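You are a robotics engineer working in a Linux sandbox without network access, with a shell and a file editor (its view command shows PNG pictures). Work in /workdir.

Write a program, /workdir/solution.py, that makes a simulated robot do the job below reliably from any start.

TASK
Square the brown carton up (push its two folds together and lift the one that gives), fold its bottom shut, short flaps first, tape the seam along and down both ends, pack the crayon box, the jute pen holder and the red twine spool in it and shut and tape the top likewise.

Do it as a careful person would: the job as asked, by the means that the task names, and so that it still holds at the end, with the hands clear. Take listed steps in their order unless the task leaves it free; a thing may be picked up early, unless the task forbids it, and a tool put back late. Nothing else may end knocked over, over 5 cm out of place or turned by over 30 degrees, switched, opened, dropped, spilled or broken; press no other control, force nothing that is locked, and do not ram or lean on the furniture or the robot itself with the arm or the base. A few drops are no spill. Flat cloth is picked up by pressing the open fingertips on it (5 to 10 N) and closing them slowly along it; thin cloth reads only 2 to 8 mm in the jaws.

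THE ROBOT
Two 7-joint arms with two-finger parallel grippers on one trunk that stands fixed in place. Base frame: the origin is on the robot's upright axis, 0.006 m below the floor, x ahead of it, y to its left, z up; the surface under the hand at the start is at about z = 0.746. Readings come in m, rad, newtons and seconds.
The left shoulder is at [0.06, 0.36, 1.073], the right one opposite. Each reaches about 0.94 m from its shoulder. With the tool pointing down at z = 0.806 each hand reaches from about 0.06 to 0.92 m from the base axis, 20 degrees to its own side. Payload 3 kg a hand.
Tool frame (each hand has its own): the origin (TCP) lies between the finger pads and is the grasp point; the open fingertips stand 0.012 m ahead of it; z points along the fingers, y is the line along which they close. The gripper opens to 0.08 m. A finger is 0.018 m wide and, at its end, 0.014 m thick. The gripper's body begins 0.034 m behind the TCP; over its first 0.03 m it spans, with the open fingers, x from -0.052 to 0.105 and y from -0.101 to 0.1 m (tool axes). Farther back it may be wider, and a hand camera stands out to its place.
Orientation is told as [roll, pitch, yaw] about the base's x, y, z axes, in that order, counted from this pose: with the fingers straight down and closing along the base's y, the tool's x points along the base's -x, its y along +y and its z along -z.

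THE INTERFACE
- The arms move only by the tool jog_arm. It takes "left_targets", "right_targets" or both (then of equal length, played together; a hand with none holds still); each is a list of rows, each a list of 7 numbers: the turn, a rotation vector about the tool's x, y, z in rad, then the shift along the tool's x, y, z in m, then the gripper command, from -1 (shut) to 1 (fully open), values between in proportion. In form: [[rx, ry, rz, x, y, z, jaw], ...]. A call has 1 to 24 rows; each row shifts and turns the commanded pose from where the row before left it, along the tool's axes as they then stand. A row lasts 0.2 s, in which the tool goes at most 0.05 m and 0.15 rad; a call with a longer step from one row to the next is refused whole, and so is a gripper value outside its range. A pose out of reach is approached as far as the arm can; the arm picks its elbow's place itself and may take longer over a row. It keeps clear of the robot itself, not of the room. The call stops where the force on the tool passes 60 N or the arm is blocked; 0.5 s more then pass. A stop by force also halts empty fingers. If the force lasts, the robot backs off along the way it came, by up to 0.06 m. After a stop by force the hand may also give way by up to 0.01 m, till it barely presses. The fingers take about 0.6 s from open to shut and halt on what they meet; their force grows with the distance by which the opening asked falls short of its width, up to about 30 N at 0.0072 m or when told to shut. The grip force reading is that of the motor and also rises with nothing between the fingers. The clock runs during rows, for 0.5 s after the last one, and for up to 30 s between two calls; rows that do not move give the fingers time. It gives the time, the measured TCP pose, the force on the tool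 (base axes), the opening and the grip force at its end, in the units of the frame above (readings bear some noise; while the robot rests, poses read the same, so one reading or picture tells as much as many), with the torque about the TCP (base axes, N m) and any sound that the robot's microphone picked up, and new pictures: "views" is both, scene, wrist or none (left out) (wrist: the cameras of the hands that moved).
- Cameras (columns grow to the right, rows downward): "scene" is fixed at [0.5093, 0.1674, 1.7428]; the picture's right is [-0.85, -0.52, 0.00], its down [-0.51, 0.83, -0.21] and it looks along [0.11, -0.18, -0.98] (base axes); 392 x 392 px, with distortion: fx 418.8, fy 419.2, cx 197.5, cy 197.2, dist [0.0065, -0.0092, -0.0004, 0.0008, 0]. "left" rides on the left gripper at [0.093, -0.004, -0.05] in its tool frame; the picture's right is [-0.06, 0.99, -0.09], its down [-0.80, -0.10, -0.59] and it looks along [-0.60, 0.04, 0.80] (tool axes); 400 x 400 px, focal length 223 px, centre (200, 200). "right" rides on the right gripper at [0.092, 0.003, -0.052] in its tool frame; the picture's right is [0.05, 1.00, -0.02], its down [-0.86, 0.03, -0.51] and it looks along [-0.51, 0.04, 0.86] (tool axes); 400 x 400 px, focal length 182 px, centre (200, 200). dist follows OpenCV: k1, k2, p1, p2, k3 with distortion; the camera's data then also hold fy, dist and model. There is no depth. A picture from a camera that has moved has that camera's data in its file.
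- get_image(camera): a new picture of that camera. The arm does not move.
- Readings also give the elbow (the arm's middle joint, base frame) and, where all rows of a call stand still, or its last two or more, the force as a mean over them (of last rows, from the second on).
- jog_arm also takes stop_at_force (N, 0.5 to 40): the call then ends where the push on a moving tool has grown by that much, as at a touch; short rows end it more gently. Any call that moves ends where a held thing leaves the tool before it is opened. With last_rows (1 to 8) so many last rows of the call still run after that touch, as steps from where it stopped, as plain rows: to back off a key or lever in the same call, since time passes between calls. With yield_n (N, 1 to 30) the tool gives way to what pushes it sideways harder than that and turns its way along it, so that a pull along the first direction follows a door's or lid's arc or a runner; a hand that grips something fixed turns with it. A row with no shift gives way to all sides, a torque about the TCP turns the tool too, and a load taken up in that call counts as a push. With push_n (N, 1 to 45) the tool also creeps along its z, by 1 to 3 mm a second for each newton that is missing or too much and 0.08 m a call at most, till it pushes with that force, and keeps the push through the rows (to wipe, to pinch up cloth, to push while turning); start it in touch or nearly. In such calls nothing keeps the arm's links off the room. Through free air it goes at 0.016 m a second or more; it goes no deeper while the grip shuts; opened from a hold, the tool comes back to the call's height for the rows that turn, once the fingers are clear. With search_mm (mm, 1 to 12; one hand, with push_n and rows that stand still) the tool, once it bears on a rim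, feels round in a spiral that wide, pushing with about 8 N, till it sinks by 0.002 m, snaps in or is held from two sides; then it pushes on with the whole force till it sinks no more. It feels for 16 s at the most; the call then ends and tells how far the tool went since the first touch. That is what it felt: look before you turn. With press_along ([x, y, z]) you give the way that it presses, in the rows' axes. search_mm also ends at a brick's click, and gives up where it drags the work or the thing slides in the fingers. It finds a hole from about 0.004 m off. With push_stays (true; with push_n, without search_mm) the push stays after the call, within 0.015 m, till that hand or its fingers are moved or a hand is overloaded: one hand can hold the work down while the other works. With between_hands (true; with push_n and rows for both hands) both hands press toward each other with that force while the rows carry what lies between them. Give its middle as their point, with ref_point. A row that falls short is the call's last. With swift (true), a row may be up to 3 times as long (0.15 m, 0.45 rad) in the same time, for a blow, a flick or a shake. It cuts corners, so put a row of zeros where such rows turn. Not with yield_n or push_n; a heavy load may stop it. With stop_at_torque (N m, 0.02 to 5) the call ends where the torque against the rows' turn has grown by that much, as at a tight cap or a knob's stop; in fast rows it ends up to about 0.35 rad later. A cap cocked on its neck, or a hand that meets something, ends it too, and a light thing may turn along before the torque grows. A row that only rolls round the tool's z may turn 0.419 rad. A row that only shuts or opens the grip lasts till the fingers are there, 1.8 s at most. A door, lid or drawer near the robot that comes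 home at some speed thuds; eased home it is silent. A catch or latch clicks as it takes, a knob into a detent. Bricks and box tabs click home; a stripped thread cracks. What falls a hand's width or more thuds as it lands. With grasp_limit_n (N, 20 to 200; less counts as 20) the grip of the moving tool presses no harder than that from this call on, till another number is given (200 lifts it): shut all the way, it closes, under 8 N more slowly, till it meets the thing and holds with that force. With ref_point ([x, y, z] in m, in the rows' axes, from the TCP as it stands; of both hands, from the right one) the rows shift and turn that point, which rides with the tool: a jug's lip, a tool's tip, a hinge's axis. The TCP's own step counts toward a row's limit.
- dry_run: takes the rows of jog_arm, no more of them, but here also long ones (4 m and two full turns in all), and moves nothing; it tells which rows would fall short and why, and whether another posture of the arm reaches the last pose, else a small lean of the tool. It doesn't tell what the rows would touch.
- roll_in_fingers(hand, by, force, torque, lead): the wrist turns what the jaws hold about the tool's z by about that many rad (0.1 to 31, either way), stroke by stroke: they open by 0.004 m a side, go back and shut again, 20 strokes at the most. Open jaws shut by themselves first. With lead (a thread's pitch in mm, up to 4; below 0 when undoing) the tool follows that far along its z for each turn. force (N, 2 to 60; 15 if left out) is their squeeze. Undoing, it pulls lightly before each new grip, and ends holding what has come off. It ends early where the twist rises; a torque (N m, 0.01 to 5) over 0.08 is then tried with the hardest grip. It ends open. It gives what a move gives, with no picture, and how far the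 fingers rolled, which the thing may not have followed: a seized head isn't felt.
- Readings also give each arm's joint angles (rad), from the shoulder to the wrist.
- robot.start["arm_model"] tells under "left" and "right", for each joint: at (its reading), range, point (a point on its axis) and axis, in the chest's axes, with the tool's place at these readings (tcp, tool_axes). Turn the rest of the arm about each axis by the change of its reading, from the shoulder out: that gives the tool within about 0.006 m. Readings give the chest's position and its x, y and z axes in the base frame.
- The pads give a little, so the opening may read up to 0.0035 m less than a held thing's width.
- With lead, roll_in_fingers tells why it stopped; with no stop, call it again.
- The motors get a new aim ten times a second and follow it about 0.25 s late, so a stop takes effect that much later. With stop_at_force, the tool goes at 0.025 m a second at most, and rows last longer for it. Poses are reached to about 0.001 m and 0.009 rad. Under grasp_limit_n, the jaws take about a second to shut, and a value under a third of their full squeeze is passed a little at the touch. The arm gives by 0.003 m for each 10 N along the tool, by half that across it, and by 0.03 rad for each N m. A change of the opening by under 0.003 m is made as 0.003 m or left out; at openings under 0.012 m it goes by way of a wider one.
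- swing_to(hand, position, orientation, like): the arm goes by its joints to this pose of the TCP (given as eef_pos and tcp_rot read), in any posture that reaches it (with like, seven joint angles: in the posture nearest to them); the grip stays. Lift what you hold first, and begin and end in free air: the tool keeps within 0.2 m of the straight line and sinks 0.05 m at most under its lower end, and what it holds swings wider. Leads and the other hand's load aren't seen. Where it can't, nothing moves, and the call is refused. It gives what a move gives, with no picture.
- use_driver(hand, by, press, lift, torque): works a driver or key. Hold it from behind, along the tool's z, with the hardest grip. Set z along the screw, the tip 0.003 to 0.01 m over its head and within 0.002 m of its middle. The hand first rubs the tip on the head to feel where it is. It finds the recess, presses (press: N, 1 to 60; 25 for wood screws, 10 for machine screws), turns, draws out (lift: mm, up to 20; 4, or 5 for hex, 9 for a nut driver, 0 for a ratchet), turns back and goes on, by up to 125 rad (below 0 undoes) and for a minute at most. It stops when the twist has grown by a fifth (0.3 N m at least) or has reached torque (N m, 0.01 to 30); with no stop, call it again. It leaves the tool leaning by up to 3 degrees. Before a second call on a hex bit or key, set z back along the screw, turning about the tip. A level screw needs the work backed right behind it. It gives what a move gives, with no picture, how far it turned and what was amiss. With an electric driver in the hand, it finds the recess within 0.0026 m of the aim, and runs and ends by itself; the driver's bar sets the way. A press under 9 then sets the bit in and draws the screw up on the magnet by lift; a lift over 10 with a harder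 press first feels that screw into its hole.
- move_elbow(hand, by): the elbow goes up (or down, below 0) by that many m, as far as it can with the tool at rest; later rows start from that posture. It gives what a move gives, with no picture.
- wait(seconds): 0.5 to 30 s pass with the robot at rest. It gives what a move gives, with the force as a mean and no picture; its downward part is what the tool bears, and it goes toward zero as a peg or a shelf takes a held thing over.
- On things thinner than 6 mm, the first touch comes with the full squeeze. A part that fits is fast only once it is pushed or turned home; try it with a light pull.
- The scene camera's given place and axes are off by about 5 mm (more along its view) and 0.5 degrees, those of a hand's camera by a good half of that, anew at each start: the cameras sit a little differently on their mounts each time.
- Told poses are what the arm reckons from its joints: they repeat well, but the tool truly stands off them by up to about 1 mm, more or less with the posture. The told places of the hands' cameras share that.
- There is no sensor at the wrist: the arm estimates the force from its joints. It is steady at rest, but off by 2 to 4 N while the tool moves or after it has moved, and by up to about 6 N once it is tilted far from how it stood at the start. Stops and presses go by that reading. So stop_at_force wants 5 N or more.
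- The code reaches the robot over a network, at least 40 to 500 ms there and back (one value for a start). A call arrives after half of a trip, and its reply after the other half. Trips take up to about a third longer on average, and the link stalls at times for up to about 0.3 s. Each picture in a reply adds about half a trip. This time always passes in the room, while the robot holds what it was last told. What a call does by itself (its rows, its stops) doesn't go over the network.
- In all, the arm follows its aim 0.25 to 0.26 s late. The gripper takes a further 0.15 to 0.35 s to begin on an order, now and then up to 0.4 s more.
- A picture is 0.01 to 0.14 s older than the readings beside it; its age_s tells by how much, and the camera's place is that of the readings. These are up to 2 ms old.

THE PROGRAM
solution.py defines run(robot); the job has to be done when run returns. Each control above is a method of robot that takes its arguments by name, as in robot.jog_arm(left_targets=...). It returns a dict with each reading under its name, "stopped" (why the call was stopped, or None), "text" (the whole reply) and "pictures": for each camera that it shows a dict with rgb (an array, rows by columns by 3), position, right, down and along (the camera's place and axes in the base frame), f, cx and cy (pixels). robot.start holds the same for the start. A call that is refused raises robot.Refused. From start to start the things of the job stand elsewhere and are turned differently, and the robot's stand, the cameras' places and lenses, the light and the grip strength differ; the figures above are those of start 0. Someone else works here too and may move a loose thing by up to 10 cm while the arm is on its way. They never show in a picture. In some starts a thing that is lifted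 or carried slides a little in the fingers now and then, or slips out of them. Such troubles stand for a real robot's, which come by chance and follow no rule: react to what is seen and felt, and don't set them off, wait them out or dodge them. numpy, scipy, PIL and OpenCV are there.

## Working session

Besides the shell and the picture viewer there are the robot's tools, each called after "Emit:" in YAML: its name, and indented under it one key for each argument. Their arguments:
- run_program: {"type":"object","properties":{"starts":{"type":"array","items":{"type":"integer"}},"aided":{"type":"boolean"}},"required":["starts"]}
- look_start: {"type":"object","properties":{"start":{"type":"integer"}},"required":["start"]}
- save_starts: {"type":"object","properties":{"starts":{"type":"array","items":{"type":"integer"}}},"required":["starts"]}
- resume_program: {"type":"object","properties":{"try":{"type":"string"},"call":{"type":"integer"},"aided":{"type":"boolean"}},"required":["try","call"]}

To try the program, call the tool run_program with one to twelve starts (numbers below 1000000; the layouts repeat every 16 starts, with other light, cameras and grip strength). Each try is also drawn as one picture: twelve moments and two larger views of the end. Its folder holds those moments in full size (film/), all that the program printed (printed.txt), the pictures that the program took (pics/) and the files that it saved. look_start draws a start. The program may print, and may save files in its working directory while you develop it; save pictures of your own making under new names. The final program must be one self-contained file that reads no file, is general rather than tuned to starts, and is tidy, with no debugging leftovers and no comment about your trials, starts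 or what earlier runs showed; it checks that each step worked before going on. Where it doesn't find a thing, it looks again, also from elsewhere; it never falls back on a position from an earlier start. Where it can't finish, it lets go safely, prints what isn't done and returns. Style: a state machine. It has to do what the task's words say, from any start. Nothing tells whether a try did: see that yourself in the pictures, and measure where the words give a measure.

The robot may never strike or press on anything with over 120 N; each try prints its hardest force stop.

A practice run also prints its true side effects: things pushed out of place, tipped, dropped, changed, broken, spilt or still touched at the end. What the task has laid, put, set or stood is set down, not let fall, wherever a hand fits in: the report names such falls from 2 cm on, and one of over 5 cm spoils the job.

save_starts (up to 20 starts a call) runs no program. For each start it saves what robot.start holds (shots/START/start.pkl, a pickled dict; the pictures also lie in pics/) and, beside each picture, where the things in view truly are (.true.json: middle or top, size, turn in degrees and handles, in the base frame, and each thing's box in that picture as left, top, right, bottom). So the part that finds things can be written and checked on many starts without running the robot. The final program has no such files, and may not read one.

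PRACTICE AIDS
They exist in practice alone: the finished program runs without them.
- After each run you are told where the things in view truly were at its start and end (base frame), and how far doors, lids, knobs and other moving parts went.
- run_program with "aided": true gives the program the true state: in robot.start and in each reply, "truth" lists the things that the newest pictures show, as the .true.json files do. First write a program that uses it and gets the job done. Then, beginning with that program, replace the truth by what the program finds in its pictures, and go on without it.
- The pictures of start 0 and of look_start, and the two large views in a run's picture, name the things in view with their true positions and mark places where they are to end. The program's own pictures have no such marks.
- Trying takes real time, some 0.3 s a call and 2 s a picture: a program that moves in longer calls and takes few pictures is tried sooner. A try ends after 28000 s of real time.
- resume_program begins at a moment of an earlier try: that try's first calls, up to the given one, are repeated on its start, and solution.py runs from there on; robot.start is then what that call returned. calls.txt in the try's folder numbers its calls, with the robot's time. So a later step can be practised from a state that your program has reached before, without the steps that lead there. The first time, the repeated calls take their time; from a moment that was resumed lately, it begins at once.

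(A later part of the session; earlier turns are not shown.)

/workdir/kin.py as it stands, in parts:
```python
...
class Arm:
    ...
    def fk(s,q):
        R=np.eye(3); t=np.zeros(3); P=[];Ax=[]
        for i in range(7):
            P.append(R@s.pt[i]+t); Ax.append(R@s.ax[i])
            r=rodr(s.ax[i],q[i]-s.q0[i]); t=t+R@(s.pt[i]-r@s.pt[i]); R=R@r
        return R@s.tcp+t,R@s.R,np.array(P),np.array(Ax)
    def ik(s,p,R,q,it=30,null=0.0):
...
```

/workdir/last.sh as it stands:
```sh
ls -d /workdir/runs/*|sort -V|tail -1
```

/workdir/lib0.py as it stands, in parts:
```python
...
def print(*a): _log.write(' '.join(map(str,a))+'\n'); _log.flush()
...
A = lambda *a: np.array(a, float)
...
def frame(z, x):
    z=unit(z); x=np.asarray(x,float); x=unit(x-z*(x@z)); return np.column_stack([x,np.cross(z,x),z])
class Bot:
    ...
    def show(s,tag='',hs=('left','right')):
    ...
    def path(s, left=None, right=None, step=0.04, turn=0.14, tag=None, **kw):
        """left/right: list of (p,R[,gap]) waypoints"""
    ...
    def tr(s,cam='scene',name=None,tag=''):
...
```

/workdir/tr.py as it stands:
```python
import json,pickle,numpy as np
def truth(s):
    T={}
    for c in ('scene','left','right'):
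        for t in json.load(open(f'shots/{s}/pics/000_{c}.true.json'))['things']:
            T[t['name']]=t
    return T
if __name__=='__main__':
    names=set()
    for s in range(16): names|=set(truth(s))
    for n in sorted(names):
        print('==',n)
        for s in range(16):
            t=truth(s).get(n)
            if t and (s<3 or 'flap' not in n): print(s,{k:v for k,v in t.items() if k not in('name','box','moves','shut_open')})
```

View /workdir/start0/pics/000_scene.png

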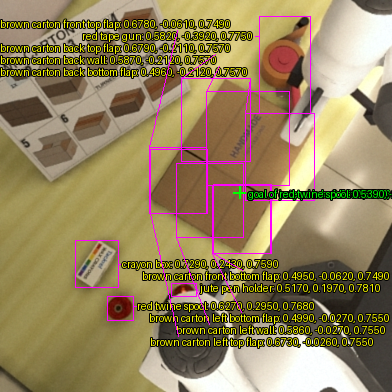

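```bash
cd /workdir && cat runs/011_start1/log.txt; cat runs/011_start1/calls.txt; ls v; python3 -c "
from tr import *
T=truth(1)
for n,t in T.items(): print(n,{k:v for k,v in t.items() if k!='name'})"
```

```text
[above] t=4  | l [0.6048 0.1422 0.7596] e=[-0.3 -0.5 -0.4] r=0.3 F=[1.3, -0.9, 0.6] gap=0.0 | r [ 0.6332 -0.2604  0.7604] e=[-0.1 -0.1  0.4] r=0.2 F=[0.5, 0.6, 1.0] gap=0.0 
[a40] t=11  | l [0.6076 0.1076 0.7592] e=[-0.2  2.6 -0.8] r=0.2 F=[-0.8, 5.5, 1.9] gap=0.0 | r [ 0.6332 -0.2464  0.852 ] e=[ 1.  -2.7  1.5] r=0.2 F=[0.6, -5.7, -1.2] gap=0.0 
TRUTH  FB=0.0 LB=0.0 RB=-0.0 BT=0.0 FT=0.0 LT=0.0 RT=-0.0 BW=139.3 LW=40.7 RW=40.7 brown carton:[0.616, -0.013, 0.749] yaw -86.0 tilt 0
[a50] t=13  | l [0.6079 0.0944 0.7591] e=[-0.8  1.9 -0.9] r=0.1 F=[-0.4, 5.5, 1.2] gap=0.0 | r [ 0.6329 -0.2438  0.8697] e=[ 0.9 -2.3  0.6] r=0.2 F=[-0.9, -5.6, -1.9] gap=0.0 
TRUTH  FB=0.0 LB=0.0 RB=-0.0 BT=0.0 FT=0.0 LT=0.0 RT=-0.0 BW=130.5 LW=49.5 RW=49.5 brown carton:[0.616, -0.026, 0.749] yaw -86.0 tilt 0
[a60] t=14  | l [0.61   0.0845 0.7615] e=[0.6 2.8 0.8] r=0.5 F=[-1.0, 7.1, 2.0] gap=0.0 | r [ 0.6326 -0.2397  0.8845] e=[ 0.9 -2.1  0.5] r=0.2 F=[-1.1, -6.3, 0.0] gap=0.0 
TRUTH  BB=0.0 FB=0.0 LB=0.0 RB=-0.0 BT=0.0 FT=0.1 LT=0.0 RT=-0.0 BW=123.8 LW=56.2 RW=56.2 brown carton:[0.618, -0.037, 0.751] yaw -86.0 tilt 1
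[a70] t=16  | l [0.6112 0.0731 0.7634] e=[0.9 4.4 2. ] r=0.9 F=[0.4, 11.7, 5.4] gap=0.0 | r [ 0.6322 -0.2354  0.8967] e=[ 0.8 -3.2  1.1] r=0.3 F=[0.2, -7.4, 0.2] gap=0.0 
TRUTH  BB=0.0 FB=0.0 LB=0.0 RB=-0.0 BT=0.0 FT=0.1 LT=0.0 RT=-0.0 BW=116.9 LW=63.2 RW=63.2 brown carton:[0.619, -0.05, 0.751] yaw -86.0 tilt 1
[a80] t=17  | l [0.6121 0.0584 0.7642] e=[0.8 3.7 2.3] r=1.3 F=[-0.2, 11.0, 6.5] gap=0.0 | r [ 0.6313 -0.2301  0.9038] e=[ 0.4 -3.9  0.8] r=0.5 F=[0.5, -9.2, -0.7] gap=0.0 
TRUTH  BB=0.0 FB=0.0 LB=0.0 RB=-0.0 BT=0.0 FT=0.1 LT=0.0 RT=-0.0 BW=104.7 LW=75.3 RW=75.3 brown carton:[0.62, -0.073, 0.749] yaw -86.0 tilt 0
[a90] t=18  | l [0.6131 0.0442 0.7629] e=[0.8 3.6 0.5] r=1.1 F=[0.6, 8.8, 2.3] gap=0.0 | r [ 0.6317 -0.2219  0.9086] e=[ 1.2 -1.9  2.9] r=0.4 F=[-2.1, -7.8, 3.6] gap=0.0 
TRUTH  BB=0.0 FB=0.0 LB=0.0 RB=-0.0 BT=0.0 FT=0.1 LT=0.0 RT=-0.0 BW=91.3 LW=88.7 RW=88.7 brown carton:[0.622, -0.099, 0.749] yaw -86.0 tilt 0
[a100] t=20  | l [0.613  0.0324 0.7616] e=[ 0.   2.  -0.9] r=0.4 F=[0.6, 5.4, -0.5] gap=0.0 | r [ 0.6314 -0.2145  0.9067] e=[ 1.3 -0.9  2.9] r=0.4 F=[-0.5, -5.2, 6.7] gap=0.0 
TRUTH  BB=0.0 FB=0.0 LB=0.0 RB=-0.0 BT=0.0 FT=0.1 LT=0.0 RT=-0.0 BW=77.6 LW=102.4 RW=102.4 brown carton:[0.624, -0.127, 0.75] yaw -86.0 tilt 0
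[a110] t=21  | l [0.6127 0.0255 0.7615] e=[-0.8  1.8 -1. ] r=0.3 F=[-0.6, 4.4, -0.7] gap=0.0 | r [ 0.6306 -0.2077  0.9   ] e=[ 1.  -0.5  2.7] r=0.2 F=[-0.7, -4.2, 6.0] gap=0.0 
TRUTH  BB=0.0 FB=0.0 LB=0.0 RB=-0.0 BT=0.0 FT=0.1 LT=0.0 RT=-0.0 BW=66.6 LW=113.4 RW=113.4 brown carton:[0.625, -0.146, 0.752] yaw -86.0 tilt 2
[a105] t=22  | l [0.6125 0.0293 0.7623] e=[-0.5 -0.5 -0.2] r=0.2 F=[-0.8, 0.6, -0.5] gap=0.0 | r [ 0.63   -0.2133  0.9023] e=[ 0.  -0.5  0.1] r=0.1 F=[-0.2, 1.2, 0.3] gap=0.0 
TRUTH  BB=0.0 LB=0.0 RB=-0.0 BT=0.0 FT=0.1 LT=0.0 RT=-0.0 BW=71.3 LW=108.7 RW=108.7 brown carton:[0.624, -0.142, 0.749] yaw -86.0 tilt 0
[a100] t=23  | l [0.6124 0.0332 0.7623] e=[-0.4 -0.2 -0.2] r=0.3 F=[-0.4, 0.9, -0.6] gap=0.0 | r [ 0.6304 -0.2159  0.9051] e=[0.2 0.1 0.3] r=0.3 F=[0.1, -2.6, -0.3] gap=0.0 
TRUTH  BB=0.0 LB=0.0 RB=-0.0 BT=0.0 FT=0.1 LT=0.0 RT=-0.0 BW=75.4 LW=104.6 RW=104.6 brown carton:[0.624, -0.134, 0.749] yaw -86.0 tilt 0
[a90] t=24  | l [0.6118 0.0411 0.7624] e=[-0.4 -0.4 -0.1] r=0.3 F=[-0.1, 0.4, 0.3] gap=0.0 | r [ 0.6308 -0.2222  0.9075] e=[0.1 0.3 0.8] r=0.4 F=[-0.3, 0.2, -0.6] gap=0.0 
TRUTH  BB=0.0 LB=0.0 RB=-0.0 BT=0.0 FT=0.1 LT=0.0 RT=-0.0 BW=81.4 LW=98.6 RW=98.6 brown carton:[0.623, -0.125, 0.749] yaw -86.0 tilt 0
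[a80] t=26  | l [0.6116 0.0501 0.7626] e=[-0.   0.3  0.1] r=0.3 F=[0.2, -0.2, -1.5] gap=0.0 | r [ 0.632  -0.2286  0.9043] e=[0.9 0.2 0.4] r=0.3 F=[-0.7, -0.6, 0.0] gap=0.0 
TRUTH  BB=0.0 LB=0.0 RB=-0.0 BT=0.0 FT=0.1 LT=0.0 RT=-0.0 BW=84.4 LW=95.6 RW=95.6 brown carton:[0.623, -0.122, 0.749] yaw -86.0 tilt 0
[a70] t=27  | l [0.6098 0.0729 0.7618] e=[-0.2 -0.1 -0.7] r=0.2 F=[1.6, -0.6, 0.1] gap=0.0 | r [ 0.6326 -0.2432  0.8997] e=[0.4 0.6 0.6] r=0.4 F=[-1.0, 1.0, 0.1] gap=0.0 
TRUTH  BB=0.0 LB=0.0 RB=-0.0 BT=0.0 FT=0.1 LT=0.0 RT=-0.0 BW=90.5 LW=89.5 RW=89.5 brown carton:[0.622, -0.12, 0.749] yaw -86.0 tilt 0
TRUTH  BB=0.0 LB=0.0 RB=-0.0 BT=0.0 FT=0.1 LT=0.0 RT=-0.0 BW=90.6 LW=89.4 RW=89.4 brown carton:[0.622, -0.12, 0.749] yaw -86.0 tilt 0
TRUTH  BB=0.0 LB=0.0 RB=-0.0 BT=0.0 FT=0.1 LT=0.0 RT=-0.0 BW=90.6 LW=89.4 RW=89.4 brown carton:[0.622, -0.12, 0.749] yaw -86.0 tilt 0
1 4.3 s jog_arm
2 9.8 s jog_arm
3 11.1 s jog_arm
4 12.8 s jog_arm
5 14.3 s jog_arm
6 15.6 s jog_arm
7 16.9 s jog_arm
8 18.4 s jog_arm
9 19.8 s jog_arm
10 20.9 s jog_arm
11 21.1 s get_image
12 22.3 s jog_arm
13 23.2 s jog_arm
14 24.4 s jog_arm
15 25.5 s jog_arm
16 27.2 s jog_arm
17 33.0 s wait
18 38.7 s wait
19 38.9 s get_image
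a.png
b.png
c.png
brown carton {'centre': [0.614, 0.016, 0.749], 'size': [0.22, 0.106, 0.004], 'yaw': -86.0, 'tilt': 0, 'foot_top_z': [0.747, 0.75]}
crayon box {'centre': [0.757, 0.284, 0.76], 'size': [0.093, 0.046, 0.026], 'yaw': -97.0, 'tilt': 0, 'foot_top_z': [0.747, 0.773], 'box': [338, 224, 396, 246]}
brown carton inside {'top': [0.567, 0.013, 0.825], 'size': [0.208, 0.138], 'yaw': -86.0}
jute pen holder {'centre': [0.503, 0.285, 0.783], 'size': [0.056, 0.054, 0.072], 'yaw': 88.0, 'tilt': 0, 'foot_top_z': [0.747, 0.819]}
red twine spool {'centre': [0.667, 0.366, 0.768], 'size': [0.049, 0.049, 0.043], 'yaw': -141.0, 'tilt': 0, 'foot_top_z': [0.747, 0.79]}
brown carton back bottom flap {'centre': [0.534, -0.14, 0.758], 'handles': [[0.506, -0.177, 0.758]], 'moves': 'turns', 'axis': [0.07, -1.0, 0.0], 'pivot': [0.572, -0.137, 0.758], 'now': 0.0, 'shut_open': [90.0, 0.0], 'box': [94, 131, 224, 191]}
brown carton front bottom flap {'centre': [0.523, 0.01, 0.749], 'handles': [[0.491, 0.043, 0.749]], 'moves': 'turns', 'axis': [-0.07, 1.0, 0.0], 'pivot': [0.561, 0.013, 0.749], 'now': 0.0, 'shut_open': [90.0, 0.0], 'box': [180, 111, 317, 171]}
brown carton left bottom flap {'centre': [0.524, 0.045, 0.755], 'handles': [[0.496, 0.019, 0.756]], 'moves': 'turns', 'axis': [0.07, -1.0, 0.03], 'pivot': [0.562, 0.048, 0.755], 'now': 0.0, 'shut_open': [90.0, 0.0], 'box': [223, 114, 317, 175]}
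brown carton right bottom flap {'centre': [0.54, -0.174, 0.751], 'handles': [[0.508, -0.153, 0.751]], 'moves': 'turns', 'axis': [-0.07, 1.0, -0.03], 'pivot': [0.578, -0.172, 0.751], 'now': -0.0, 'shut_open': [90.0, 0.0]}
brown carton back wall {'centre': [0.625, -0.133, 0.758], 'moves': 'turns', 'axis': [-1.0, -0.07, 0.0], 'pivot': [0.632, -0.243, 0.756], 'now': 178.0, 'shut_open': [90.0, 0.0], 'box': [111, 172, 232, 231]}
brown carton left wall {'centre': [0.611, 0.051, 0.755], 'moves': 'turns', 'axis': [-1.0, -0.07, 0.0], 'pivot': [0.617, -0.023, 0.756], 'now': 2.0, 'shut_open': [90.0, 0.0], 'box': [227, 159, 312, 216]}
brown carton right wall {'centre': [0.627, -0.168, 0.751], 'moves': 'turns', 'axis': [-1.0, -0.07, 0.0], 'pivot': [0.622, -0.093, 0.75], 'now': 2.0, 'shut_open': [90.0, 0.0]}
brown carton back top flap {'centre': [0.716, -0.127, 0.758], 'handles': [[0.745, -0.124, 0.758]], 'moves': 'turns', 'axis': [-0.07, 1.0, 0.0], 'pivot': [0.678, -0.129, 0.758], 'now': 0.0, 'shut_open': [90.0, 0.0], 'box': [135, 218, 233, 252]}
brown carton front top flap {'centre': [0.705, 0.023, 0.749], 'handles': [[0.735, 0.025, 0.749]], 'moves': 'turns', 'axis': [0.07, -1.0, 0.0], 'pivot': [0.667, 0.02, 0.749], 'now': 0.0, 'shut_open': [90.0, 0.0], 'box': [230, 216, 235, 238]}
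brown carton left top flap {'centre': [0.699, 0.058, 0.755], 'handles': [[0.728, 0.06, 0.755]], 'moves': 'turns', 'axis': [-0.07, 1.0, -0.03], 'pivot': [0.661, 0.055, 0.755], 'now': 0.0, 'shut_open': [90.0, 0.0], 'box': [233, 204, 303, 240]}
brown carton right top flap {'centre': [0.714, -0.162, 0.751], 'handles': [[0.744, -0.16, 0.751]], 'moves': 'turns', 'axis': [0.07, -1.0, 0.03], 'pivot': [0.676, -0.165, 0.751], 'now': -0.0, 'shut_open': [90.0, 0.0]}
```

```bash
cd /workdir
cat > e1.py <<'E'
def run(robot):
    b=Bot(robot)
    zt=0.747; C=A(0.622,-0.12,zt); a=np.radians(-86); u=A(np.cos(a),np.sin(a),0); v=np.cross(Z,u)
    P=lambda U,V,H: C+u*U+v*V+Z*H
    b.path(left=[(b.cmd['left'][0]-u*0.03+Z*0.02,None),(b.cmd['left'][0]-u*0.05+Z*0.15,None)],tag='off'); b.tr(None)
    for k in range(4):
        b.last=robot.wait(seconds=30); b.show('w',['right']); b.tr(None)
    b.path(right=[(b.cmd['right'][0]+u*0.04+Z*0.02,None),(b.cmd['right'][0]+u*0.06+Z*0.05,None)],tag='off'); b.tr(None)
    for s in (1,2,5,10,30):
        b.last=robot.wait(seconds=s); b.tr(None)
E
cat lib0.py e1.py > solution.py
```

```text
(no output)
```

Emit:
resume_program:
  try: "011_start1"
  call: 19
  aided: true

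```text
start 1: the program ran to its end; ended at 217 s after 11 calls; force stops 0; side effects: none; picture: runs/013_start1/film.png
truly, at the start (base frame, m): brown carton middle [0.614, 0.016, 0.749], turned -86.0 degrees; crayon box middle [0.757, 0.284, 0.76], turned -97.0 degrees; brown carton inside top [0.567, 0.013, 0.825], turned -86.0 degrees; jute pen holder middle [0.503, 0.285, 0.783], turned 88.0 degrees; red twine spool middle [0.667, 0.366, 0.768], turned -141.0 degrees; brown carton back bottom flap middle [0.534, -0.14, 0.758], turned to 0.0 degrees (shut 90.0, open 0.0); brown carton front bottom flap middle [0.523, 0.01, 0.749], turned to 0.0 degrees (shut 90.0, open 0.0); brown carton left bottom flap middle [0.524, 0.045, 0.755], turned to 0.0 degrees (shut 90.0, open 0.0); brown carton right bottom flap middle [0.54, -0.174, 0.751], turned to -0.0 degrees (shut 90.0, open 0.0); brown carton back wall middle [0.625, -0.133, 0.758], turned to 178.0 degrees (shut 90.0, open 0.0); brown carton left wall middle [0.611, 0.051, 0.755], turned to 2.0 degrees (shut 90.0, open 0.0); brown carton right wall middle [0.627, -0.168, 0.751], turned to 2.0 degrees (shut 90.0, open 0.0); brown carton back top flap middle [0.716, -0.127, 0.758], turned to 0.0 degrees (shut 90.0, open 0.0); brown carton front top flap middle [0.705, 0.023, 0.749], turned to 0.0 degrees (shut 90.0, open 0.0); brown carton left top flap middle [0.699, 0.058, 0.755], turned to 0.0 degrees (shut 90.0, open 0.0); brown carton right top flap middle [0.714, -0.162, 0.751], turned to -0.0 degrees (shut 90.0, open 0.0)
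truly, at the end (base frame, m): brown carton middle [0.621, -0.114, 0.749], turned -86.0 degrees; crayon box middle [0.757, 0.284, 0.76], turned -97.0 degrees; jute pen holder middle [0.503, 0.285, 0.783], turned 88.0 degrees; brown carton back wall middle [0.628, -0.202, 0.874], turned to 126.2 degrees (shut 90.0, open 0.0); brown carton right wall middle [0.632, -0.269, 0.81], turned to 53.8 degrees (shut 90.0, open 0.0); brown carton back top flap middle [0.719, -0.195, 0.874], turned to 0.0 degrees (shut 90.0, open 0.0); brown carton back bottom flap middle [0.536, -0.208, 0.874], turned to 0.0 degrees (shut 90.0, open 0.0); brown carton right top flap middle [0.719, -0.263, 0.81], turned to -0.0 degrees (shut 90.0, open 0.0); brown carton right bottom flap middle [0.545, -0.275, 0.81], turned to -0.0 degrees (shut 90.0, open 0.0); red tape gun middle [0.602, -0.341, 0.776], turned -38.0 degrees; brown carton left wall middle [0.617, -0.046, 0.812], turned to 53.8 degrees (shut 90.0, open 0.0); brown carton left top flap middle [0.704, -0.04, 0.812], turned to 0.0 degrees (shut 90.0, open 0.0); brown carton left bottom flap middle [0.53, -0.053, 0.812], turned to 0.0 degrees (shut 90.0, open 0.0); brown carton front top flap middle [0.712, -0.107, 0.749], turned to 0.0 degrees (shut 90.0, open 0.0); brown carton front bottom flap middle [0.53, -0.12, 0.749], turned to 0.1 degrees (shut 90.0, open 0.0); carton leaflet middle [0.928, -0.021, 0.88], turned -90.0 degrees
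truly, parts that move: brown carton back bottom flap turns from 90 (shut) to 0 (open) degrees: 0 at the start, 0 to 0 on the way, 0 at the end; brown carton front bottom flap turns from 90 (shut) to 0 (open) degrees: 0 at the start, 0 to 0.1 on the way, 0.1 at the end; brown carton left bottom flap turns from 90 (shut) to 0 (open) degrees: 0 at the start, 0 to 0 on the way, 0 at the end; brown carton right bottom flap turns from 90 (shut) to 0 (open) degrees: -0 at the start, -0 to -0 on the way, -0 at the end; brown carton back wall turns from 90 (shut) to 0 (open) degrees: 178 at the start, 90.6 to 178 on the way, 126.2 at the end; brown carton left wall turns from 90 (shut) to 0 (open) degrees: 2 at the start, 2 to 89.4 on the way, 53.8 at the end; brown carton right wall turns from 90 (shut) to 0 (open) degrees: 2 at the start, 2 to 89.4 on the way, 53.8 at the end; brown carton back top flap turns from 90 (shut) to 0 (open) degrees: 0 at the start, 0 to 0 on the way, 0 at the end
```

```bash
cd /workdir && cat $(./last.sh)/log.txt
```

```text
[off] t=41  | l [0.6059 0.1231 0.9108] e=[-0.3  0.3 -0.8] r=0.2 F=[0.7, -0.1, -0.3] gap=0.0 
TRUTH  BB=0.0 FB=0.1 LB=0.0 RB=-0.0 BT=0.0 FT=0.1 LT=0.0 RT=-0.0 BW=92.7 LW=87.3 RW=87.3 brown carton:[0.622, -0.115, 0.749] yaw -86.0 tilt 0
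[w] t=71  | r [ 0.6325 -0.2442  0.8997] e=[ 0.  -0.7  0.2] r=0.0 F=[-1.0, -1.1, 0.4] gap=0.0 
TRUTH  BB=0.0 FB=0.1 LB=0.0 RB=-0.0 BT=0.0 FT=0.0 LT=0.0 RT=-0.0 BW=93.0 LW=87.0 RW=87.0 brown carton:[0.622, -0.115, 0.749] yaw -86.0 tilt 0
[w] t=102  | r [ 0.6325 -0.2442  0.8997] e=[ 0.  -0.7  0.2] r=0.0 F=[-0.9, -1.1, 0.2] gap=0.0 
TRUTH  BB=0.0 FB=0.1 LB=0.0 RB=-0.0 BT=0.0 FT=0.0 LT=0.0 RT=-0.0 BW=93.1 LW=86.9 RW=86.9 brown carton:[0.622, -0.114, 0.749] yaw -86.0 tilt 0
[w] t=133  | r [ 0.6325 -0.2442  0.8997] e=[ 0.  -0.7  0.2] r=0.0 F=[-1.1, -1.1, 0.2] gap=0.0 
TRUTH  BB=0.0 FB=0.1 LB=0.0 RB=-0.0 BT=0.0 FT=0.0 LT=0.0 RT=-0.0 BW=93.2 LW=86.8 RW=86.8 brown carton:[0.621, -0.114, 0.749] yaw -86.0 tilt 0
[w] t=164  | r [ 0.6325 -0.2442  0.8997] e=[ 0.  -0.7  0.2] r=0.0 F=[-0.9, -0.9, 0.4] gap=0.0 
TRUTH  BB=0.0 FB=0.1 LB=0.0 RB=-0.0 BT=0.0 FT=0.0 LT=0.0 RT=-0.0 BW=93.4 LW=86.6 RW=86.6 brown carton:[0.621, -0.114, 0.749] yaw -86.0 tilt 0
[off] t=165  | r [ 0.6364 -0.3031  0.9493] e=[-0.3  0.3 -0.2] r=0.1 F=[-0.7, 1.2, -1.7] gap=0.0 
TRUTH  BB=0.0 FB=0.1 LB=0.0 RB=-0.0 BT=0.0 FT=0.0 LT=0.0 RT=-0.0 BW=126.1 LW=53.9 RW=53.9 brown carton:[0.621, -0.114, 0.749] yaw -86.0 tilt 0
TRUTH  BB=0.0 FB=0.1 LB=0.0 RB=-0.0 BT=0.0 FT=0.0 LT=0.0 RT=-0.0 BW=126.2 LW=53.8 RW=53.8 brown carton:[0.621, -0.114, 0.749] yaw -86.0 tilt 0
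TRUTH  BB=0.0 FB=0.1 LB=0.0 RB=-0.0 BT=0.0 FT=0.0 LT=0.0 RT=-0.0 BW=126.2 LW=53.8 RW=53.8 brown carton:[0.621, -0.114, 0.749] yaw -86.0 tilt 0
TRUTH  BB=0.0 FB=0.1 LB=0.0 RB=-0.0 BT=0.0 FT=0.0 LT=0.0 RT=-0.0 BW=126.2 LW=53.8 RW=53.8 brown carton:[0.621, -0.114, 0.749] yaw -86.0 tilt 0
TRUTH  BB=0.0 FB=0.1 LB=0.0 RB=-0.0 BT=0.0 FT=0.0 LT=0.0 RT=-0.0 BW=126.2 LW=53.8 RW=53.8 brown carton:[0.621, -0.114, 0.749] yaw -86.0 tilt 0
TRUTH  BB=0.0 FB=0.1 LB=0.0 RB=-0.0 BT=0.0 FT=0.0 LT=0.0 RT=-0.0 BW=126.2 LW=53.8 RW=53.8 brown carton:[0.621, -0.114, 0.749] yaw -86.0 tilt 0
```

```bash
cd /workdir && cat > e1.py <<'E'
def run(robot):
    b=Bot(robot)
    zt=0.747; C=A(0.622,-0.115,zt); a=np.radians(-86); u=A(np.cos(a),np.sin(a),0); v=np.cross(Z,u)
    P=lambda U,V,H: C+u*U+v*V+Z*H
    RL=frame(-Z,-u)
    def arc(ang,d):
        t=np.radians(ang); return (P(-0.08+0.15*np.cos(t),0,0.007+0.15*np.sin(t)+0.012-d),RL,0.04)
    b.path(left=[(b.cmd['left'][0]-u*0.03+Z*0.02,None),(b.cmd['left'][0]-u*0.05+Z*0.19,RL),arc(87,-0.02)],tag='off'); b.tr(None)
    b.path(left=[arc(87,0.003)],step=0.004,tag='on'); b.tr(None)
    b.path(right=[(b.cmd['right'][0]+u*0.04+Z*0.02,None),(b.cmd['right'][0]+u*0.08+Z*0.05,None)],tag='off'); b.tr(None)
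    for q in (100,115,130,145):
        b.path(left=[arc(q-10,0.002),arc(q-5,0.002),arc(q,0.002)],step=0.008,tag=f'a{q}'); b.tr(None)
    for q in (130,115,100,85):
        b.path(left=[arc(q+10,0.002),arc(q+5,0.002),arc(q,0.002)],step=0.008,tag=f'a{q}'); b.tr(None)
    b.path(left=[arc(85,-0.03)],step=0.008,tag='off'); b.tr(None)
    b.last=robot.wait(seconds=3); b.tr(None)
E
cat lib0.py e1.py > solution.py
```

```text
(no output)
```

Emit:
resume_program:
  try: "011_start1"
  call: 19
  aided: true

```text
start 1: the program ran to its end; ended at 66 s after 13 calls; force stops 0; side effects: none; picture: runs/014_start1/film.png
truly, at the start (base frame, m): brown carton middle [0.614, 0.016, 0.749], turned -86.0 degrees; crayon box middle [0.757, 0.284, 0.76], turned -97.0 degrees; brown carton inside top [0.567, 0.013, 0.825], turned -86.0 degrees; jute pen holder middle [0.503, 0.285, 0.783], turned 88.0 degrees; red twine spool middle [0.667, 0.366, 0.768], turned -141.0 degrees; brown carton back bottom flap middle [0.534, -0.14, 0.758], turned to 0.0 degrees (shut 90.0, open 0.0); brown carton front bottom flap middle [0.523, 0.01, 0.749], turned to 0.0 degrees (shut 90.0, open 0.0); brown carton left bottom flap middle [0.524, 0.045, 0.755], turned to 0.0 degrees (shut 90.0, open 0.0); brown carton right bottom flap middle [0.54, -0.174, 0.751], turned to -0.0 degrees (shut 90.0, open 0.0); brown carton back wall middle [0.625, -0.133, 0.758], turned to 178.0 degrees (shut 90.0, open 0.0); brown carton left wall middle [0.611, 0.051, 0.755], turned to 2.0 degrees (shut 90.0, open 0.0); brown carton right wall middle [0.627, -0.168, 0.751], turned to 2.0 degrees (shut 90.0, open 0.0); brown carton back top flap middle [0.716, -0.127, 0.758],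 turned to 0.0 degrees (shut 90.0, open 0.0); brown carton front top flap middle [0.705, 0.023, 0.749], turned to 0.0 degrees (shut 90.0, open 0.0); brown carton left top flap middle [0.699, 0.058, 0.755], turned to 0.0 degrees (shut 90.0, open 0.0); brown carton right top flap middle [0.714, -0.162, 0.751], turned to -0.0 degrees (shut 90.0, open 0.0)
truly, at the end (base frame, m): brown carton middle [0.62, -0.123, 0.749], turned -86.0 degrees; jute pen holder middle [0.503, 0.285, 0.783], turned 88.0 degrees; brown carton back wall middle [0.621, -0.141, 0.901], turned to 97.0 degrees (shut 90.0, open 0.0); brown carton left wall middle [0.614, -0.02, 0.825], turned to 83.0 degrees (shut 90.0, open 0.0); brown carton back top flap middle [0.713, -0.135, 0.901], turned to 0.0 degrees (shut 90.0, open 0.0); brown carton back bottom flap middle [0.53, -0.146, 0.901], turned to 0.0 degrees (shut 90.0, open 0.0); brown carton right wall middle [0.628, -0.243, 0.825], turned to 83.0 degrees (shut 90.0, open 0.0); brown carton left top flap middle [0.701, -0.015, 0.825], turned to -0.0 degrees (shut 90.0, open 0.0); brown carton left bottom flap middle [0.527, -0.025, 0.825], turned to 0.0 degrees (shut 90.0, open 0.0); brown carton right top flap middle [0.715, -0.238, 0.825], turned to -0.0 degrees (shut 90.0, open 0.0); brown carton right bottom flap middle [0.54, -0.249, 0.825], turned to -0.0 degrees (shut 90.0, open 0.0); red tape gun middle [0.602, -0.341, 0.776], turned -38.0 degrees; brown carton front top flap middle [0.711, -0.117, 0.749], turned to 0.1 degrees (shut 90.0, open 0.0); brown carton front bottom flap middle [0.529, -0.128, 0.749], turned to 0.1 degrees (shut 90.0, open 0.0); carton leaflet middle [0.928, -0.021, 0.88], turned -90.0 degrees
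truly, parts that move: brown carton back bottom flap turns from 90 (shut) to 0 (open) degrees: 0 at the start, 0 to 0 on the way, 0 at the end; brown carton front bottom flap turns from 90 (shut) to 0 (open) degrees: 0 at the start, 0 to 0.1 on the way, 0.1 at the end; brown carton left bottom flap turns from 90 (shut) to 0 (open) degrees: 0 at the start, 0 to 0 on the way, 0 at the end; brown carton right bottom flap turns from 90 (shut) to 0 (open) degrees: -0 at the start, -0 to -0 on the way, -0 at the end; brown carton back wall turns from 90 (shut) to 0 (open) degrees: 178 at the start, 45 to 178 on the way, 97 at the end; brown carton left wall turns from 90 (shut) to 0 (open) degrees: 2 at the start, 2 to 135 on the way, 83 at the end; brown carton right wall turns from 90 (shut) to 0 (open) degrees: 2 at the start, 2 to 135 on the way, 83 at the end; brown carton back top flap turns from 90 (shut) to 0 (open) degrees: 0 at the start, 0 to 0 on the way, 0 at the end
```

```bash
cd /workdir && cat $(./last.sh)/log.txt
```

```text
[off] t=42  | l [ 0.617  -0.0424  0.9365] e=[0.  0.6 0.7] r=0.3 F=[1.2, 0.1, -0.1] gap=0.0399 
TRUTH  BB=0.0 FB=0.1 LB=0.0 RB=-0.0 BT=0.0 FT=0.1 LT=0.0 RT=-0.0 BW=94.2 LW=85.8 RW=85.8 brown carton:[0.621, -0.111, 0.749] yaw -86.0 tilt 0
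[on] t=44  | l [ 0.617  -0.0437  0.9158] e=[ 0.  -0.7  3. ] r=0.2 F=[-0.7, 1.3, 5.3] gap=0.0399 
TRUTH  BB=0.0 FB=0.1 LB=0.0 RB=-0.0 BT=0.0 FT=0.1 LT=0.0 RT=-0.0 BW=94.7 LW=85.3 RW=85.3 brown carton:[0.621, -0.11, 0.749] yaw -86.0 tilt 0
[off] t=45  | r [ 0.6377 -0.3229  0.9498] e=[-0.4  0.4  0.3] r=0.1 F=[-1.4, 0.9, -2.7] gap=0.0 
TRUTH  BB=0.0 FB=0.1 LB=0.0 RB=-0.0 BT=0.0 FT=0.1 LT=0.0 RT=-0.0 BW=94.9 LW=85.1 RW=85.1 brown carton:[0.621, -0.11, 0.749] yaw -86.0 tilt 0
[a100] t=47  | l [ 0.6147 -0.0089  0.9146] e=[0.1 0.3 2.9] r=0.4 F=[0.8, -1.6, 3.9] gap=0.0399 
TRUTH  BB=0.0 FB=0.1 LB=0.0 RB=-0.0 BT=0.0 FT=0.1 LT=0.0 RT=-0.0 BW=81.5 LW=98.5 RW=98.5 brown carton:[0.621, -0.11, 0.749] yaw -86.0 tilt 0
[a115] t=49  | l [0.6121 0.029  0.9034] e=[0.1 1.  3.5] r=0.2 F=[-0.6, 0.7, 6.9] gap=0.0399 
TRUTH  BB=0.0 FB=0.1 LB=0.0 RB=-0.0 BT=0.0 FT=0.1 LT=0.0 RT=-0.0 BW=66.3 LW=113.7 RW=113.7 brown carton:[0.621, -0.11, 0.749] yaw -86.0 tilt 0
[a130] t=51  | l [0.6103 0.0627 0.8824] e=[0.6 1.7 3.5] r=0.2 F=[-0.9, 3.4, 8.5] gap=0.0399 
TRUTH  BB=0.0 FB=0.1 LB=0.0 RB=-0.0 BT=0.0 FT=0.1 LT=0.0 RT=-0.0 BW=50.8 LW=129.2 RW=129.2 brown carton:[0.621, -0.11, 0.749] yaw -86.0 tilt 0
[a145] t=53  | l [0.608  0.0881 0.8503] e=[0.2 0.7 0.3] r=0.2 F=[1.4, 0.2, 2.1] gap=0.0403 
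TRUTH  BB=0.0 FB=0.1 LB=0.0 RB=-0.0 BT=0.0 FT=0.1 LT=0.0 RT=-0.0 BW=45.0 LW=135.0 RW=135.0 brown carton:[0.62, -0.12, 0.778] yaw -87.0 tilt 16
[a130] t=55  | l [0.6094 0.0607 0.8798] e=[-0.3 -0.3  0.9] r=0.3 F=[1.2, 0.3, 1.8] gap=0.0403 
TRUTH  BB=0.0 FB=0.1 LB=0.0 RB=-0.0 BT=0.0 FT=0.1 LT=0.0 RT=-0.0 BW=52.9 LW=127.1 RW=127.1 brown carton:[0.62, -0.123, 0.76] yaw -87.0 tilt 6
[a115] t=57  | l [0.6117 0.0288 0.9009] e=[-0.3  0.8  1. ] r=0.2 F=[0.7, 0.8, 2.7] gap=0.0403 
TRUTH  BB=0.0 FB=0.1 LB=0.0 RB=-0.0 BT=0.0 FT=0.1 LT=0.0 RT=-0.0 BW=63.7 LW=116.3 RW=116.3 brown carton:[0.62, -0.123, 0.749] yaw -86.0 tilt 0
[a100] t=59  | l [ 0.6144 -0.0093  0.9136] e=[-0.2 -0.1  1.9] r=0.2 F=[-0.8, 0.9, 4.4] gap=0.0399 
TRUTH  BB=0.0 FB=0.1 LB=0.0 RB=-0.0 BT=0.0 FT=0.1 LT=-0.0 RT=-0.0 BW=79.2 LW=100.8 RW=100.8 brown carton:[0.62, -0.123, 0.749] yaw -86.0 tilt 0
[a85] t=61  | l [ 0.6169 -0.0484  0.9158] e=[-0.4 -0.2  2.4] r=0.2 F=[-0.5, -0.7, 4.4] gap=0.0399 
TRUTH  BB=0.0 FB=0.1 LB=0.0 RB=-0.0 BT=0.0 FT=0.1 LT=-0.0 RT=-0.0 BW=94.2 LW=85.8 RW=85.8 brown carton:[0.62, -0.123, 0.749] yaw -86.0 tilt 0
[off] t=62  | l [ 0.6169 -0.0478  0.9458] e=[-0.4  0.4  0.4] r=0.3 F=[1.6, 0.8, 0.1] gap=0.0399 
TRUTH  BB=0.0 FB=0.1 LB=0.0 RB=-0.0 BT=0.0 FT=0.1 LT=-0.0 RT=-0.0 BW=97.0 LW=83.0 RW=83.0 brown carton:[0.62, -0.123, 0.749] yaw -86.0 tilt 0
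TRUTH  BB=0.0 FB=0.1 LB=0.0 RB=-0.0 BT=0.0 FT=0.1 LT=-0.0 RT=-0.0 BW=97.0 LW=83.0 RW=83.0 brown carton:[0.62, -0.123, 0.749] yaw -86.0 tilt 0
```

```bash
cd /workdir
cat > fake.py <<'E'
"""kinematic dry run of solution.py: python3 fake.py START [state.pkl]"""
import sys,pickle,numpy as np
from scipy.spatial.transform import Rotation as Rot
from kin import Arm
R0=np.diag([-1.,1,-1])
class Fake:
    class Refused(Exception): pass
    def __init__(s,n,state=None):
        st=pickle.load(open(f'shots/{n}/start.pkl','rb')); s.arm={h:Arm(st,h) for h in('left','right')}; s.base=st
        if state: st={**st,**pickle.load(open(state,'rb'))}
        s.q={h:np.array(st[h+'_joint angles']) for h in s.arm}; s.cmd={h:s.arm[h].fk(s.q[h])[:2] for h in s.arm}; s.start=s.read(); s.n=0; s.fake=True
    def read(s):
        d=dict(s.base); d['stopped']=None; d['text']=''; d['truth']=[]
        for h in s.arm:
            p,R=s.cmd[h]; d[h+'_eef_pos']=list(p); d[h+'_tcp_rot']=list(Rot.from_matrix(R@R0).as_euler('xyz')); d[h+'_joint angles']=list(s.q[h])
        return d
    def jog_arm(s,left_targets=None,right_targets=None,**k):
        s.n+=1; o=f'{s.n:2d}'
        for h,rows in(('left',left_targets),('right',right_targets)):
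            if not rows: continue
            a=s.arm[h]; w=0; m=9; sing=9; low=9
            for r in rows:
                p,R=s.cmd[h]; s.cmd[h]=(p+R@r[3:6],R@Rot.from_rotvec(r[:3]).as_matrix())
                s.q[h],e=a.ik(*s.cmd[h],s.q[h],null=0.02); w=max(w,e); q=s.q[h]; mm=np.minimum(q-a.lo,a.hi-q)
                if mm.min()<m: m=mm.min(); j=mm.argmin()+1
                sing=min(sing,abs(q[5])); low=min(low,a.fk(q)[2][3:,2].min())
            o+=f' | {h[0]} {s.cmd[h][0].round(2)} err {w*1000:.0f} marg {m:.2f}(q{j}) q6min {sing:.2f} low {low:.2f} q={q.round(1)}'
        sys.stdout.write(o+'\n'); return s.read()
    def wait(s,**k): return s.read()
    def get_image(s,**k): return s.read()
import solution
solution.run(Fake(int(sys.argv[1]),*sys.argv[2:]))
E
cat > e1.py <<'E'
def square(b,C,u):
    v=np.cross(Z,u); P=lambda U,V,H: C+u*U+v*V+Z*H
    def WL(deg,U,H):
        t=np.radians(deg); R=frame(-Z*np.cos(t)+u*np.sin(t), -u)
        return (P(U,0,H)-R@A(-0.009,0,0.012),R,0.06)
    k=np.radians(7); RR=frame(-Z*np.cos(k)-u*np.sin(k),-v)
    def WR(U,H): return (P(U,0,H)-RR@A(0,-0.04,0.012),RR,0.08)
    def right(ang,d,press=0,sh=0):
        t=np.radians(ang); U=0.11+0.15*np.cos(t)+0.0035*np.sin(t); H=0.003+0.15*(np.sin(t)-0.035)
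        return WR(U-d+sh,H-press)
    def left(ang,d,tl,sh=0):
        t=np.radians(ang); k=np.radians(tl); hl=0.001+0.018*np.sin(k)
        blk=A(0.043*np.cos(k)-0.055*np.sin(k), hl+0.043*np.sin(k)+0.055*np.cos(k))
        blk=A(0.046*np.cos(k)-0.055*np.sin(k), hl+0.046*np.sin(k)+0.055*np.cos(k))
        ul=min(-0.0035*np.sin(t), (blk[1]-0.0035)/np.tan(t)-0.0035/np.sin(t)-blk[0])
        return WL(tl,-0.11+ul+d+sh,hl)
    b.path(left=[WL(0,-0.13,0.2),WL(0,-0.118,0.02),WL(0,-0.118,0.001)],right=[WR(0.275,0.2),WR(0.268,0.02),WR(0.268,0.003)],tag='above')
    for seq in ([(2,0.018,0,0)],[(5,0.018,0,0),(10,0.012,0,0)],[(15,0.008,0,0),(20,0.006,0,0),(30,0.005,0,0),(40,0.004,0,0)],[(50,.002,0,0),(60,.001,5,0.001),(70,.0,10,0.002),(80,.0,15,0.004)]):
        b.path(left=[left(a,d,tl) for a,d,tl,pr in seq],right=[right(a,d,pr) for a,d,tl,pr in seq],step=0.005,tag=f'a{seq[-1][0]}');b.tr(None)
    b.path(left=[WL(15,-0.16,0.03),WL(0,-0.25,0.15),WL(0,-0.30,0.25)],tag='off');b.tr(None)
    b.path(right=[right(a,0,0.004) for a in (90,100,110,120,127,133)],step=0.01,tag='over');b.tr(None)
    b.path(right=[right(a,0,0.004) for a in (127,120,110,100,90)],step=0.01,tag='back');b.tr(None)
    b.path(right=[right(90,-0.005,-0.03)],step=0.01,tag='up');b.tr(None)
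def press(pt,n,lean,deg,gap):
    t=np.radians(deg); R=frame(-n*np.cos(t)-lean*np.sin(t),lean)
    return (pt-R@A(0.009*np.sign(deg),0,0.012),R,gap)
def sq(c,ax,half,lean,deg=25,gap=0.03): return press(c-ax*half,-ax,lean,deg,gap),press(c+ax*half,ax,lean,deg,gap)
def run(robot):
    b=Bot(robot); b.verbose=0
    def two(L,**k): return b.path(left=[l[0] for l in L],right=[l[1] for l in L],**k)
    zt=0.747; C=A(0.614,0.016,zt); a=np.radians(-86); u=A(np.cos(a),np.sin(a),0); v=np.cross(Z,u)
    square(b,C,u)
    c=C+Z*0.118
    ln=lambda d: -v*np.cos(np.radians(d))+Z*np.sin(np.radians(d))
    Rn=frame(-Z,-v)
    two([((c+Z*0.12-u*0.22,Rn),(c+Z*0.12+u*0.22,Rn))],tag='n')
    b.verbose=1
    two([sq(c+Z*0.06,u,0.16,ln(0),0),sq(c,u,0.13,ln(0),0)],tag='pre2')
    two([sq(c,u,0.109,ln(0),0)],step=0.005,tag='sq');b.tr(name='s0')
    c3=C+Z*0.128
    two([sq(c+Z*0.08,u,0.109,ln(0),0)]+[sq(c+Z*0.08,u,0.109,ln(d),0) for d in range(10,91,10)]+[sq(c3+Z*0.01,u,0.109,ln(90),0)],step=0.02,turn=0.1,tag='turned');b.tr(None)
    two([sq(c3,u,0.109,ln(90),0),sq(c3,u,0.13,ln(90),0)],step=0.004,tag='down');T=b.tr(name='s1')
    for n,t in T.items():
        if 'now' in t: print(n,t['centre'],t['pivot'],t['axis'])
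    b.save()
E
cat >> lib0.py <<'E'
    def save(s): pickle.dump({k:v for k,v in s.last.items() if k!='pictures'},open('state.pkl','wb'))
E
cat lib0.py e1.py > solution.py; python3 fake.py 1
```

```text
 1 | l [0.61 0.14 0.76] err 0 marg 0.90(q4) q6min 0.46 low 0.86 q=[ 0.2  0.7  0.1  2.  -0.2  0.5 -1. ] | r [ 0.63 -0.21  0.77] err 0 marg 0.79(q4) q6min 0.46 low 0.87 q=[ 0.2  0.6  0.   2.   0.3  0.5 -0.1]
 2 | l [0.61 0.12 0.76] err 0 marg 1.01(q4) q6min 0.47 low 0.86 q=[ 0.3  0.7  0.1  2.  -0.2  0.5 -1. ] | r [ 0.63 -0.19  0.77] err 0 marg 0.99(q4) q6min 0.46 low 0.87 q=[ 0.3  0.6 -0.   2.   0.3  0.5 -0. ]
 3 | l [0.61 0.12 0.76] err 0 marg 1.03(q4) q6min 0.48 low 0.86 q=[ 0.3  0.7  0.1  2.  -0.2  0.5 -1. ] | r [ 0.63 -0.19  0.79] err 0 marg 0.99(q4) q6min 0.47 low 0.87 q=[ 0.3  0.6 -0.   2.   0.3  0.5 -0. ]
 4 | l [0.61 0.13 0.76] err 0 marg 1.02(q4) q6min 0.47 low 0.86 q=[ 0.2  0.7  0.1  2.  -0.2  0.5 -1. ] | r [ 0.63 -0.17  0.86] err 0 marg 0.97(q4) q6min 0.50 low 0.89 q=[ 0.3  0.4 -0.   2.1  0.2  0.6  0.1]
 5 | l [0.6  0.16 0.76] err 0 marg 0.88(q6) q6min 0.30 low 0.86 q=[-0.1  0.7  0.4  2.1 -0.   0.3 -1.3] | r [ 0.62 -0.09  0.91] err 0 marg 0.98(q4) q6min 0.63 low 0.96 q=[0.4 0.4 0.  2.  0.2 0.7 0.2]
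 6 | l [0.59 0.32 1.01] err 0 marg 0.79(q4) q6min 0.34 low 0.88 q=[-0.3  0.   0.3  2.2 -0.   0.9 -1.4]
 7 | r [0.61 0.04 0.87] err 0 marg 1.09(q4) q6min 0.73 low 0.97 q=[0.6 0.6 0.  1.7 0.1 0.7 0.4]
 8 | r [ 0.62 -0.06  0.91] err 0 marg 1.11(q4) q6min 0.73 low 0.97 q=[0.5 0.4 0.  1.9 0.2 0.7 0.3]
 9 | r [ 0.62 -0.06  0.94] err 0 marg 1.11(q4) q6min 0.76 low 1.02 q=[0.5 0.4 0.  1.9 0.1 0.8 0.3]
10 | l [0.6  0.24 0.98] err 0 marg 0.84(q4) q6min 0.87 low 1.08 q=[-0.1  0.1  0.3  2.2 -0.   0.9  0.3] | r [ 0.63 -0.2   0.99] err 0 marg 1.02(q4) q6min 0.81 low 1.04 q=[ 0.3  0.2 -0.1  2.   0.   0.9  0.2]
11 | l [0.6  0.16 0.86] err 0 marg 0.81(q4) q6min 0.76 low 0.86 q=[-0.4  0.7  0.4  2.   1.5  1.3 -1.2] | r [ 0.62 -0.13  0.87] err 0 marg 0.93(q2) q6min 0.86 low 0.87 q=[-0.2  0.8  0.2  1.9  1.4  1.5 -1.1]
12 | l [0.61 0.14 0.86] err 0 marg 0.99(q2) q6min 1.31 low 0.86 q=[-0.3  0.7  0.4  2.   1.5  1.3 -1.2] | r [ 0.62 -0.1   0.87] err 0 marg 0.93(q2) q6min 1.42 low 0.87 q=[-0.2  0.8  0.3  1.9  1.5  1.4 -1.1]
13 | l [0.61 0.14 0.9 ] err 0 marg 0.92(q4) q6min 1.32 low 0.88 q=[-0.3  0.6  0.4  2.1  1.5  1.3  0.5] | r [ 0.62 -0.1   0.91] err 0 marg 0.97(q2) q6min 1.42 low 0.89 q=[-0.2  0.7  0.3  1.9  1.5  1.4  0.6]
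14 | l [0.61 0.14 0.88] err 0 marg 0.98(q4) q6min 1.34 low 0.89 q=[-0.3  0.7  0.4  2.1  1.5  1.3  0.4] | r [ 0.62 -0.1   0.89] err 0 marg 0.97(q2) q6min 1.41 low 0.89 q=[-0.2  0.8  0.3  1.9  1.5  1.4  0.5]
15 | l [0.6  0.16 0.88] err 0 marg 0.98(q4) q6min 1.34 low 0.88 q=[-0.3  0.7  0.3  2.1  1.5  1.4  0.4] | r [ 0.62 -0.13  0.88] err 0 marg 0.95(q2) q6min 1.41 low 0.88 q=[-0.2  0.8  0.3  1.9  1.4  1.4  0.5]/workdir/solution.py:62: UserWarning: Gimbal lock detected. Setting third angle to zero since it is not possible to uniquely determine all angles.
  s.last=s.r.jog_arm(**{h+'_targets':rows[h][a:a+24] for h in W},**kw)
/workdir/solution.py:73: UserWarning: Gimbal lock detected. Setting third angle to zero since it is not possible to uniquely determine all angles.
  r=s.r.get_image(camera=c); P=r['pictures'][c]
```

Emit:
run_program:
  starts: [1]
  aided: true

```text
start 1: the program ran to its end; ended at 46 s after 17 calls; force stops 0; side effects: none; picture: runs/015_start1/film.png
truly, at the start (base frame, m): brown carton middle [0.614, 0.016, 0.749], turned -86.0 degrees; crayon box middle [0.757, 0.284, 0.76], turned -97.0 degrees; brown carton inside top [0.567, 0.013, 0.825], turned -86.0 degrees; jute pen holder middle [0.503, 0.285, 0.783], turned 88.0 degrees; red twine spool middle [0.667, 0.366, 0.768], turned -141.0 degrees; brown carton back bottom flap middle [0.534, -0.14, 0.758], turned to 0.0 degrees (shut 90.0, open 0.0); brown carton front bottom flap middle [0.523, 0.01, 0.749], turned to 0.0 degrees (shut 90.0, open 0.0); brown carton left bottom flap middle [0.524, 0.045, 0.755], turned to 0.0 degrees (shut 90.0, open 0.0); brown carton right bottom flap middle [0.54, -0.174, 0.751], turned to -0.0 degrees (shut 90.0,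 open 0.0); brown carton back wall middle [0.625, -0.133, 0.758], turned to 178.0 degrees (shut 90.0, open 0.0); brown carton left wall middle [0.611, 0.051, 0.755], turned to 2.0 degrees (shut 90.0, open 0.0); brown carton right wall middle [0.627, -0.168, 0.751], turned to 2.0 degrees (shut 90.0, open 0.0); brown carton back top flap middle [0.716, -0.127, 0.758], turned to 0.0 degrees (shut 90.0, open 0.0); brown carton front top flap middle [0.705, 0.023, 0.749], turned to 0.0 degrees (shut 90.0, open 0.0); brown carton left top flap middle [0.699, 0.058, 0.755], turned to 0.0 degrees (shut 90.0, open 0.0); brown carton right top flap middle [0.714, -0.162, 0.751], turned to -0.0 degrees (shut 90.0, open 0.0)
truly, at the end (base frame, m): brown carton middle [0.604, 0.11, 0.749], turned -85.0 degrees; crayon box middle [0.757, 0.284, 0.76], turned -97.0 degrees; brown carton inside top [0.557, 0.106, 0.825], turned -85.0 degrees; jute pen holder middle [0.503, 0.285, 0.783], turned 88.0 degrees; red twine spool middle [0.667, 0.366, 0.768], turned -141.0 degrees; brown carton left wall middle [0.601, 0.152, 0.782], turned to 23.6 degrees (shut 90.0, open 0.0); brown carton back wall middle [0.615, -0.027, 0.813], turned to 156.4 degrees (shut 90.0, open 0.0); brown carton left top flap middle [0.688, 0.159, 0.782], turned to -0.0 degrees (shut 90.0, open 0.0); brown carton left bottom flap middle [0.514, 0.145, 0.782], turned to 0.0 degrees (shut 90.0, open 0.0); brown carton right top flap middle [0.705, -0.062, 0.779], turned to -0.0 degrees (shut 90.0, open 0.0); brown carton right bottom flap middle [0.531, -0.076, 0.779], turned to -0.0 degrees (shut 90.0, open 0.0); brown carton back top flap middle [0.706, -0.02, 0.813], turned to 0.0 degrees (shut 90.0,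 open 0.0); brown carton back bottom flap middle [0.524, -0.034, 0.813], turned to 0.0 degrees (shut 90.0, open 0.0); brown carton front top flap middle [0.695, 0.117, 0.749], turned to 0.2 degrees (shut 90.0, open 0.0); brown carton front bottom flap middle [0.513, 0.103, 0.749], turned to 0.3 degrees (shut 90.0, open 0.0); red tape gun middle [0.599, -0.337, 0.776], turned -38.0 degrees
truly, parts that move: brown carton back bottom flap turns from 90 (shut) to 0 (open) degrees: 0 at the start, 0 to 0 on the way, 0 at the end; brown carton front bottom flap turns from 90 (shut) to 0 (open) degrees: 0 at the start, 0 to 0.3 on the way, 0.3 at the end; brown carton left bottom flap turns from 90 (shut) to 0 (open) degrees: 0 at the start, 0 to 0 on the way, 0 at the end; brown carton right bottom flap turns from 90 (shut) to 0 (open) degrees: -0 at the start, -0 to -0 on the way, -0 at the end; brown carton back wall turns from 90 (shut) to 0 (open) degrees: 178 at the start, 109.4 to 178 on the way, 156.4 at the end; brown carton left wall turns from 90 (shut) to 0 (open) degrees: 2 at the start, 2 to 70.6 on the way, 23.6 at the end; brown carton right wall turns from 90 (shut) to 0 (open) degrees: 2 at the start, 2 to 70.6 on the way, 20.4 at the end; brown carton back top flap turns from 90 (shut) to 0 (open) degrees: 0 at the start, 0 to 0 on the way, 0 at the end
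```

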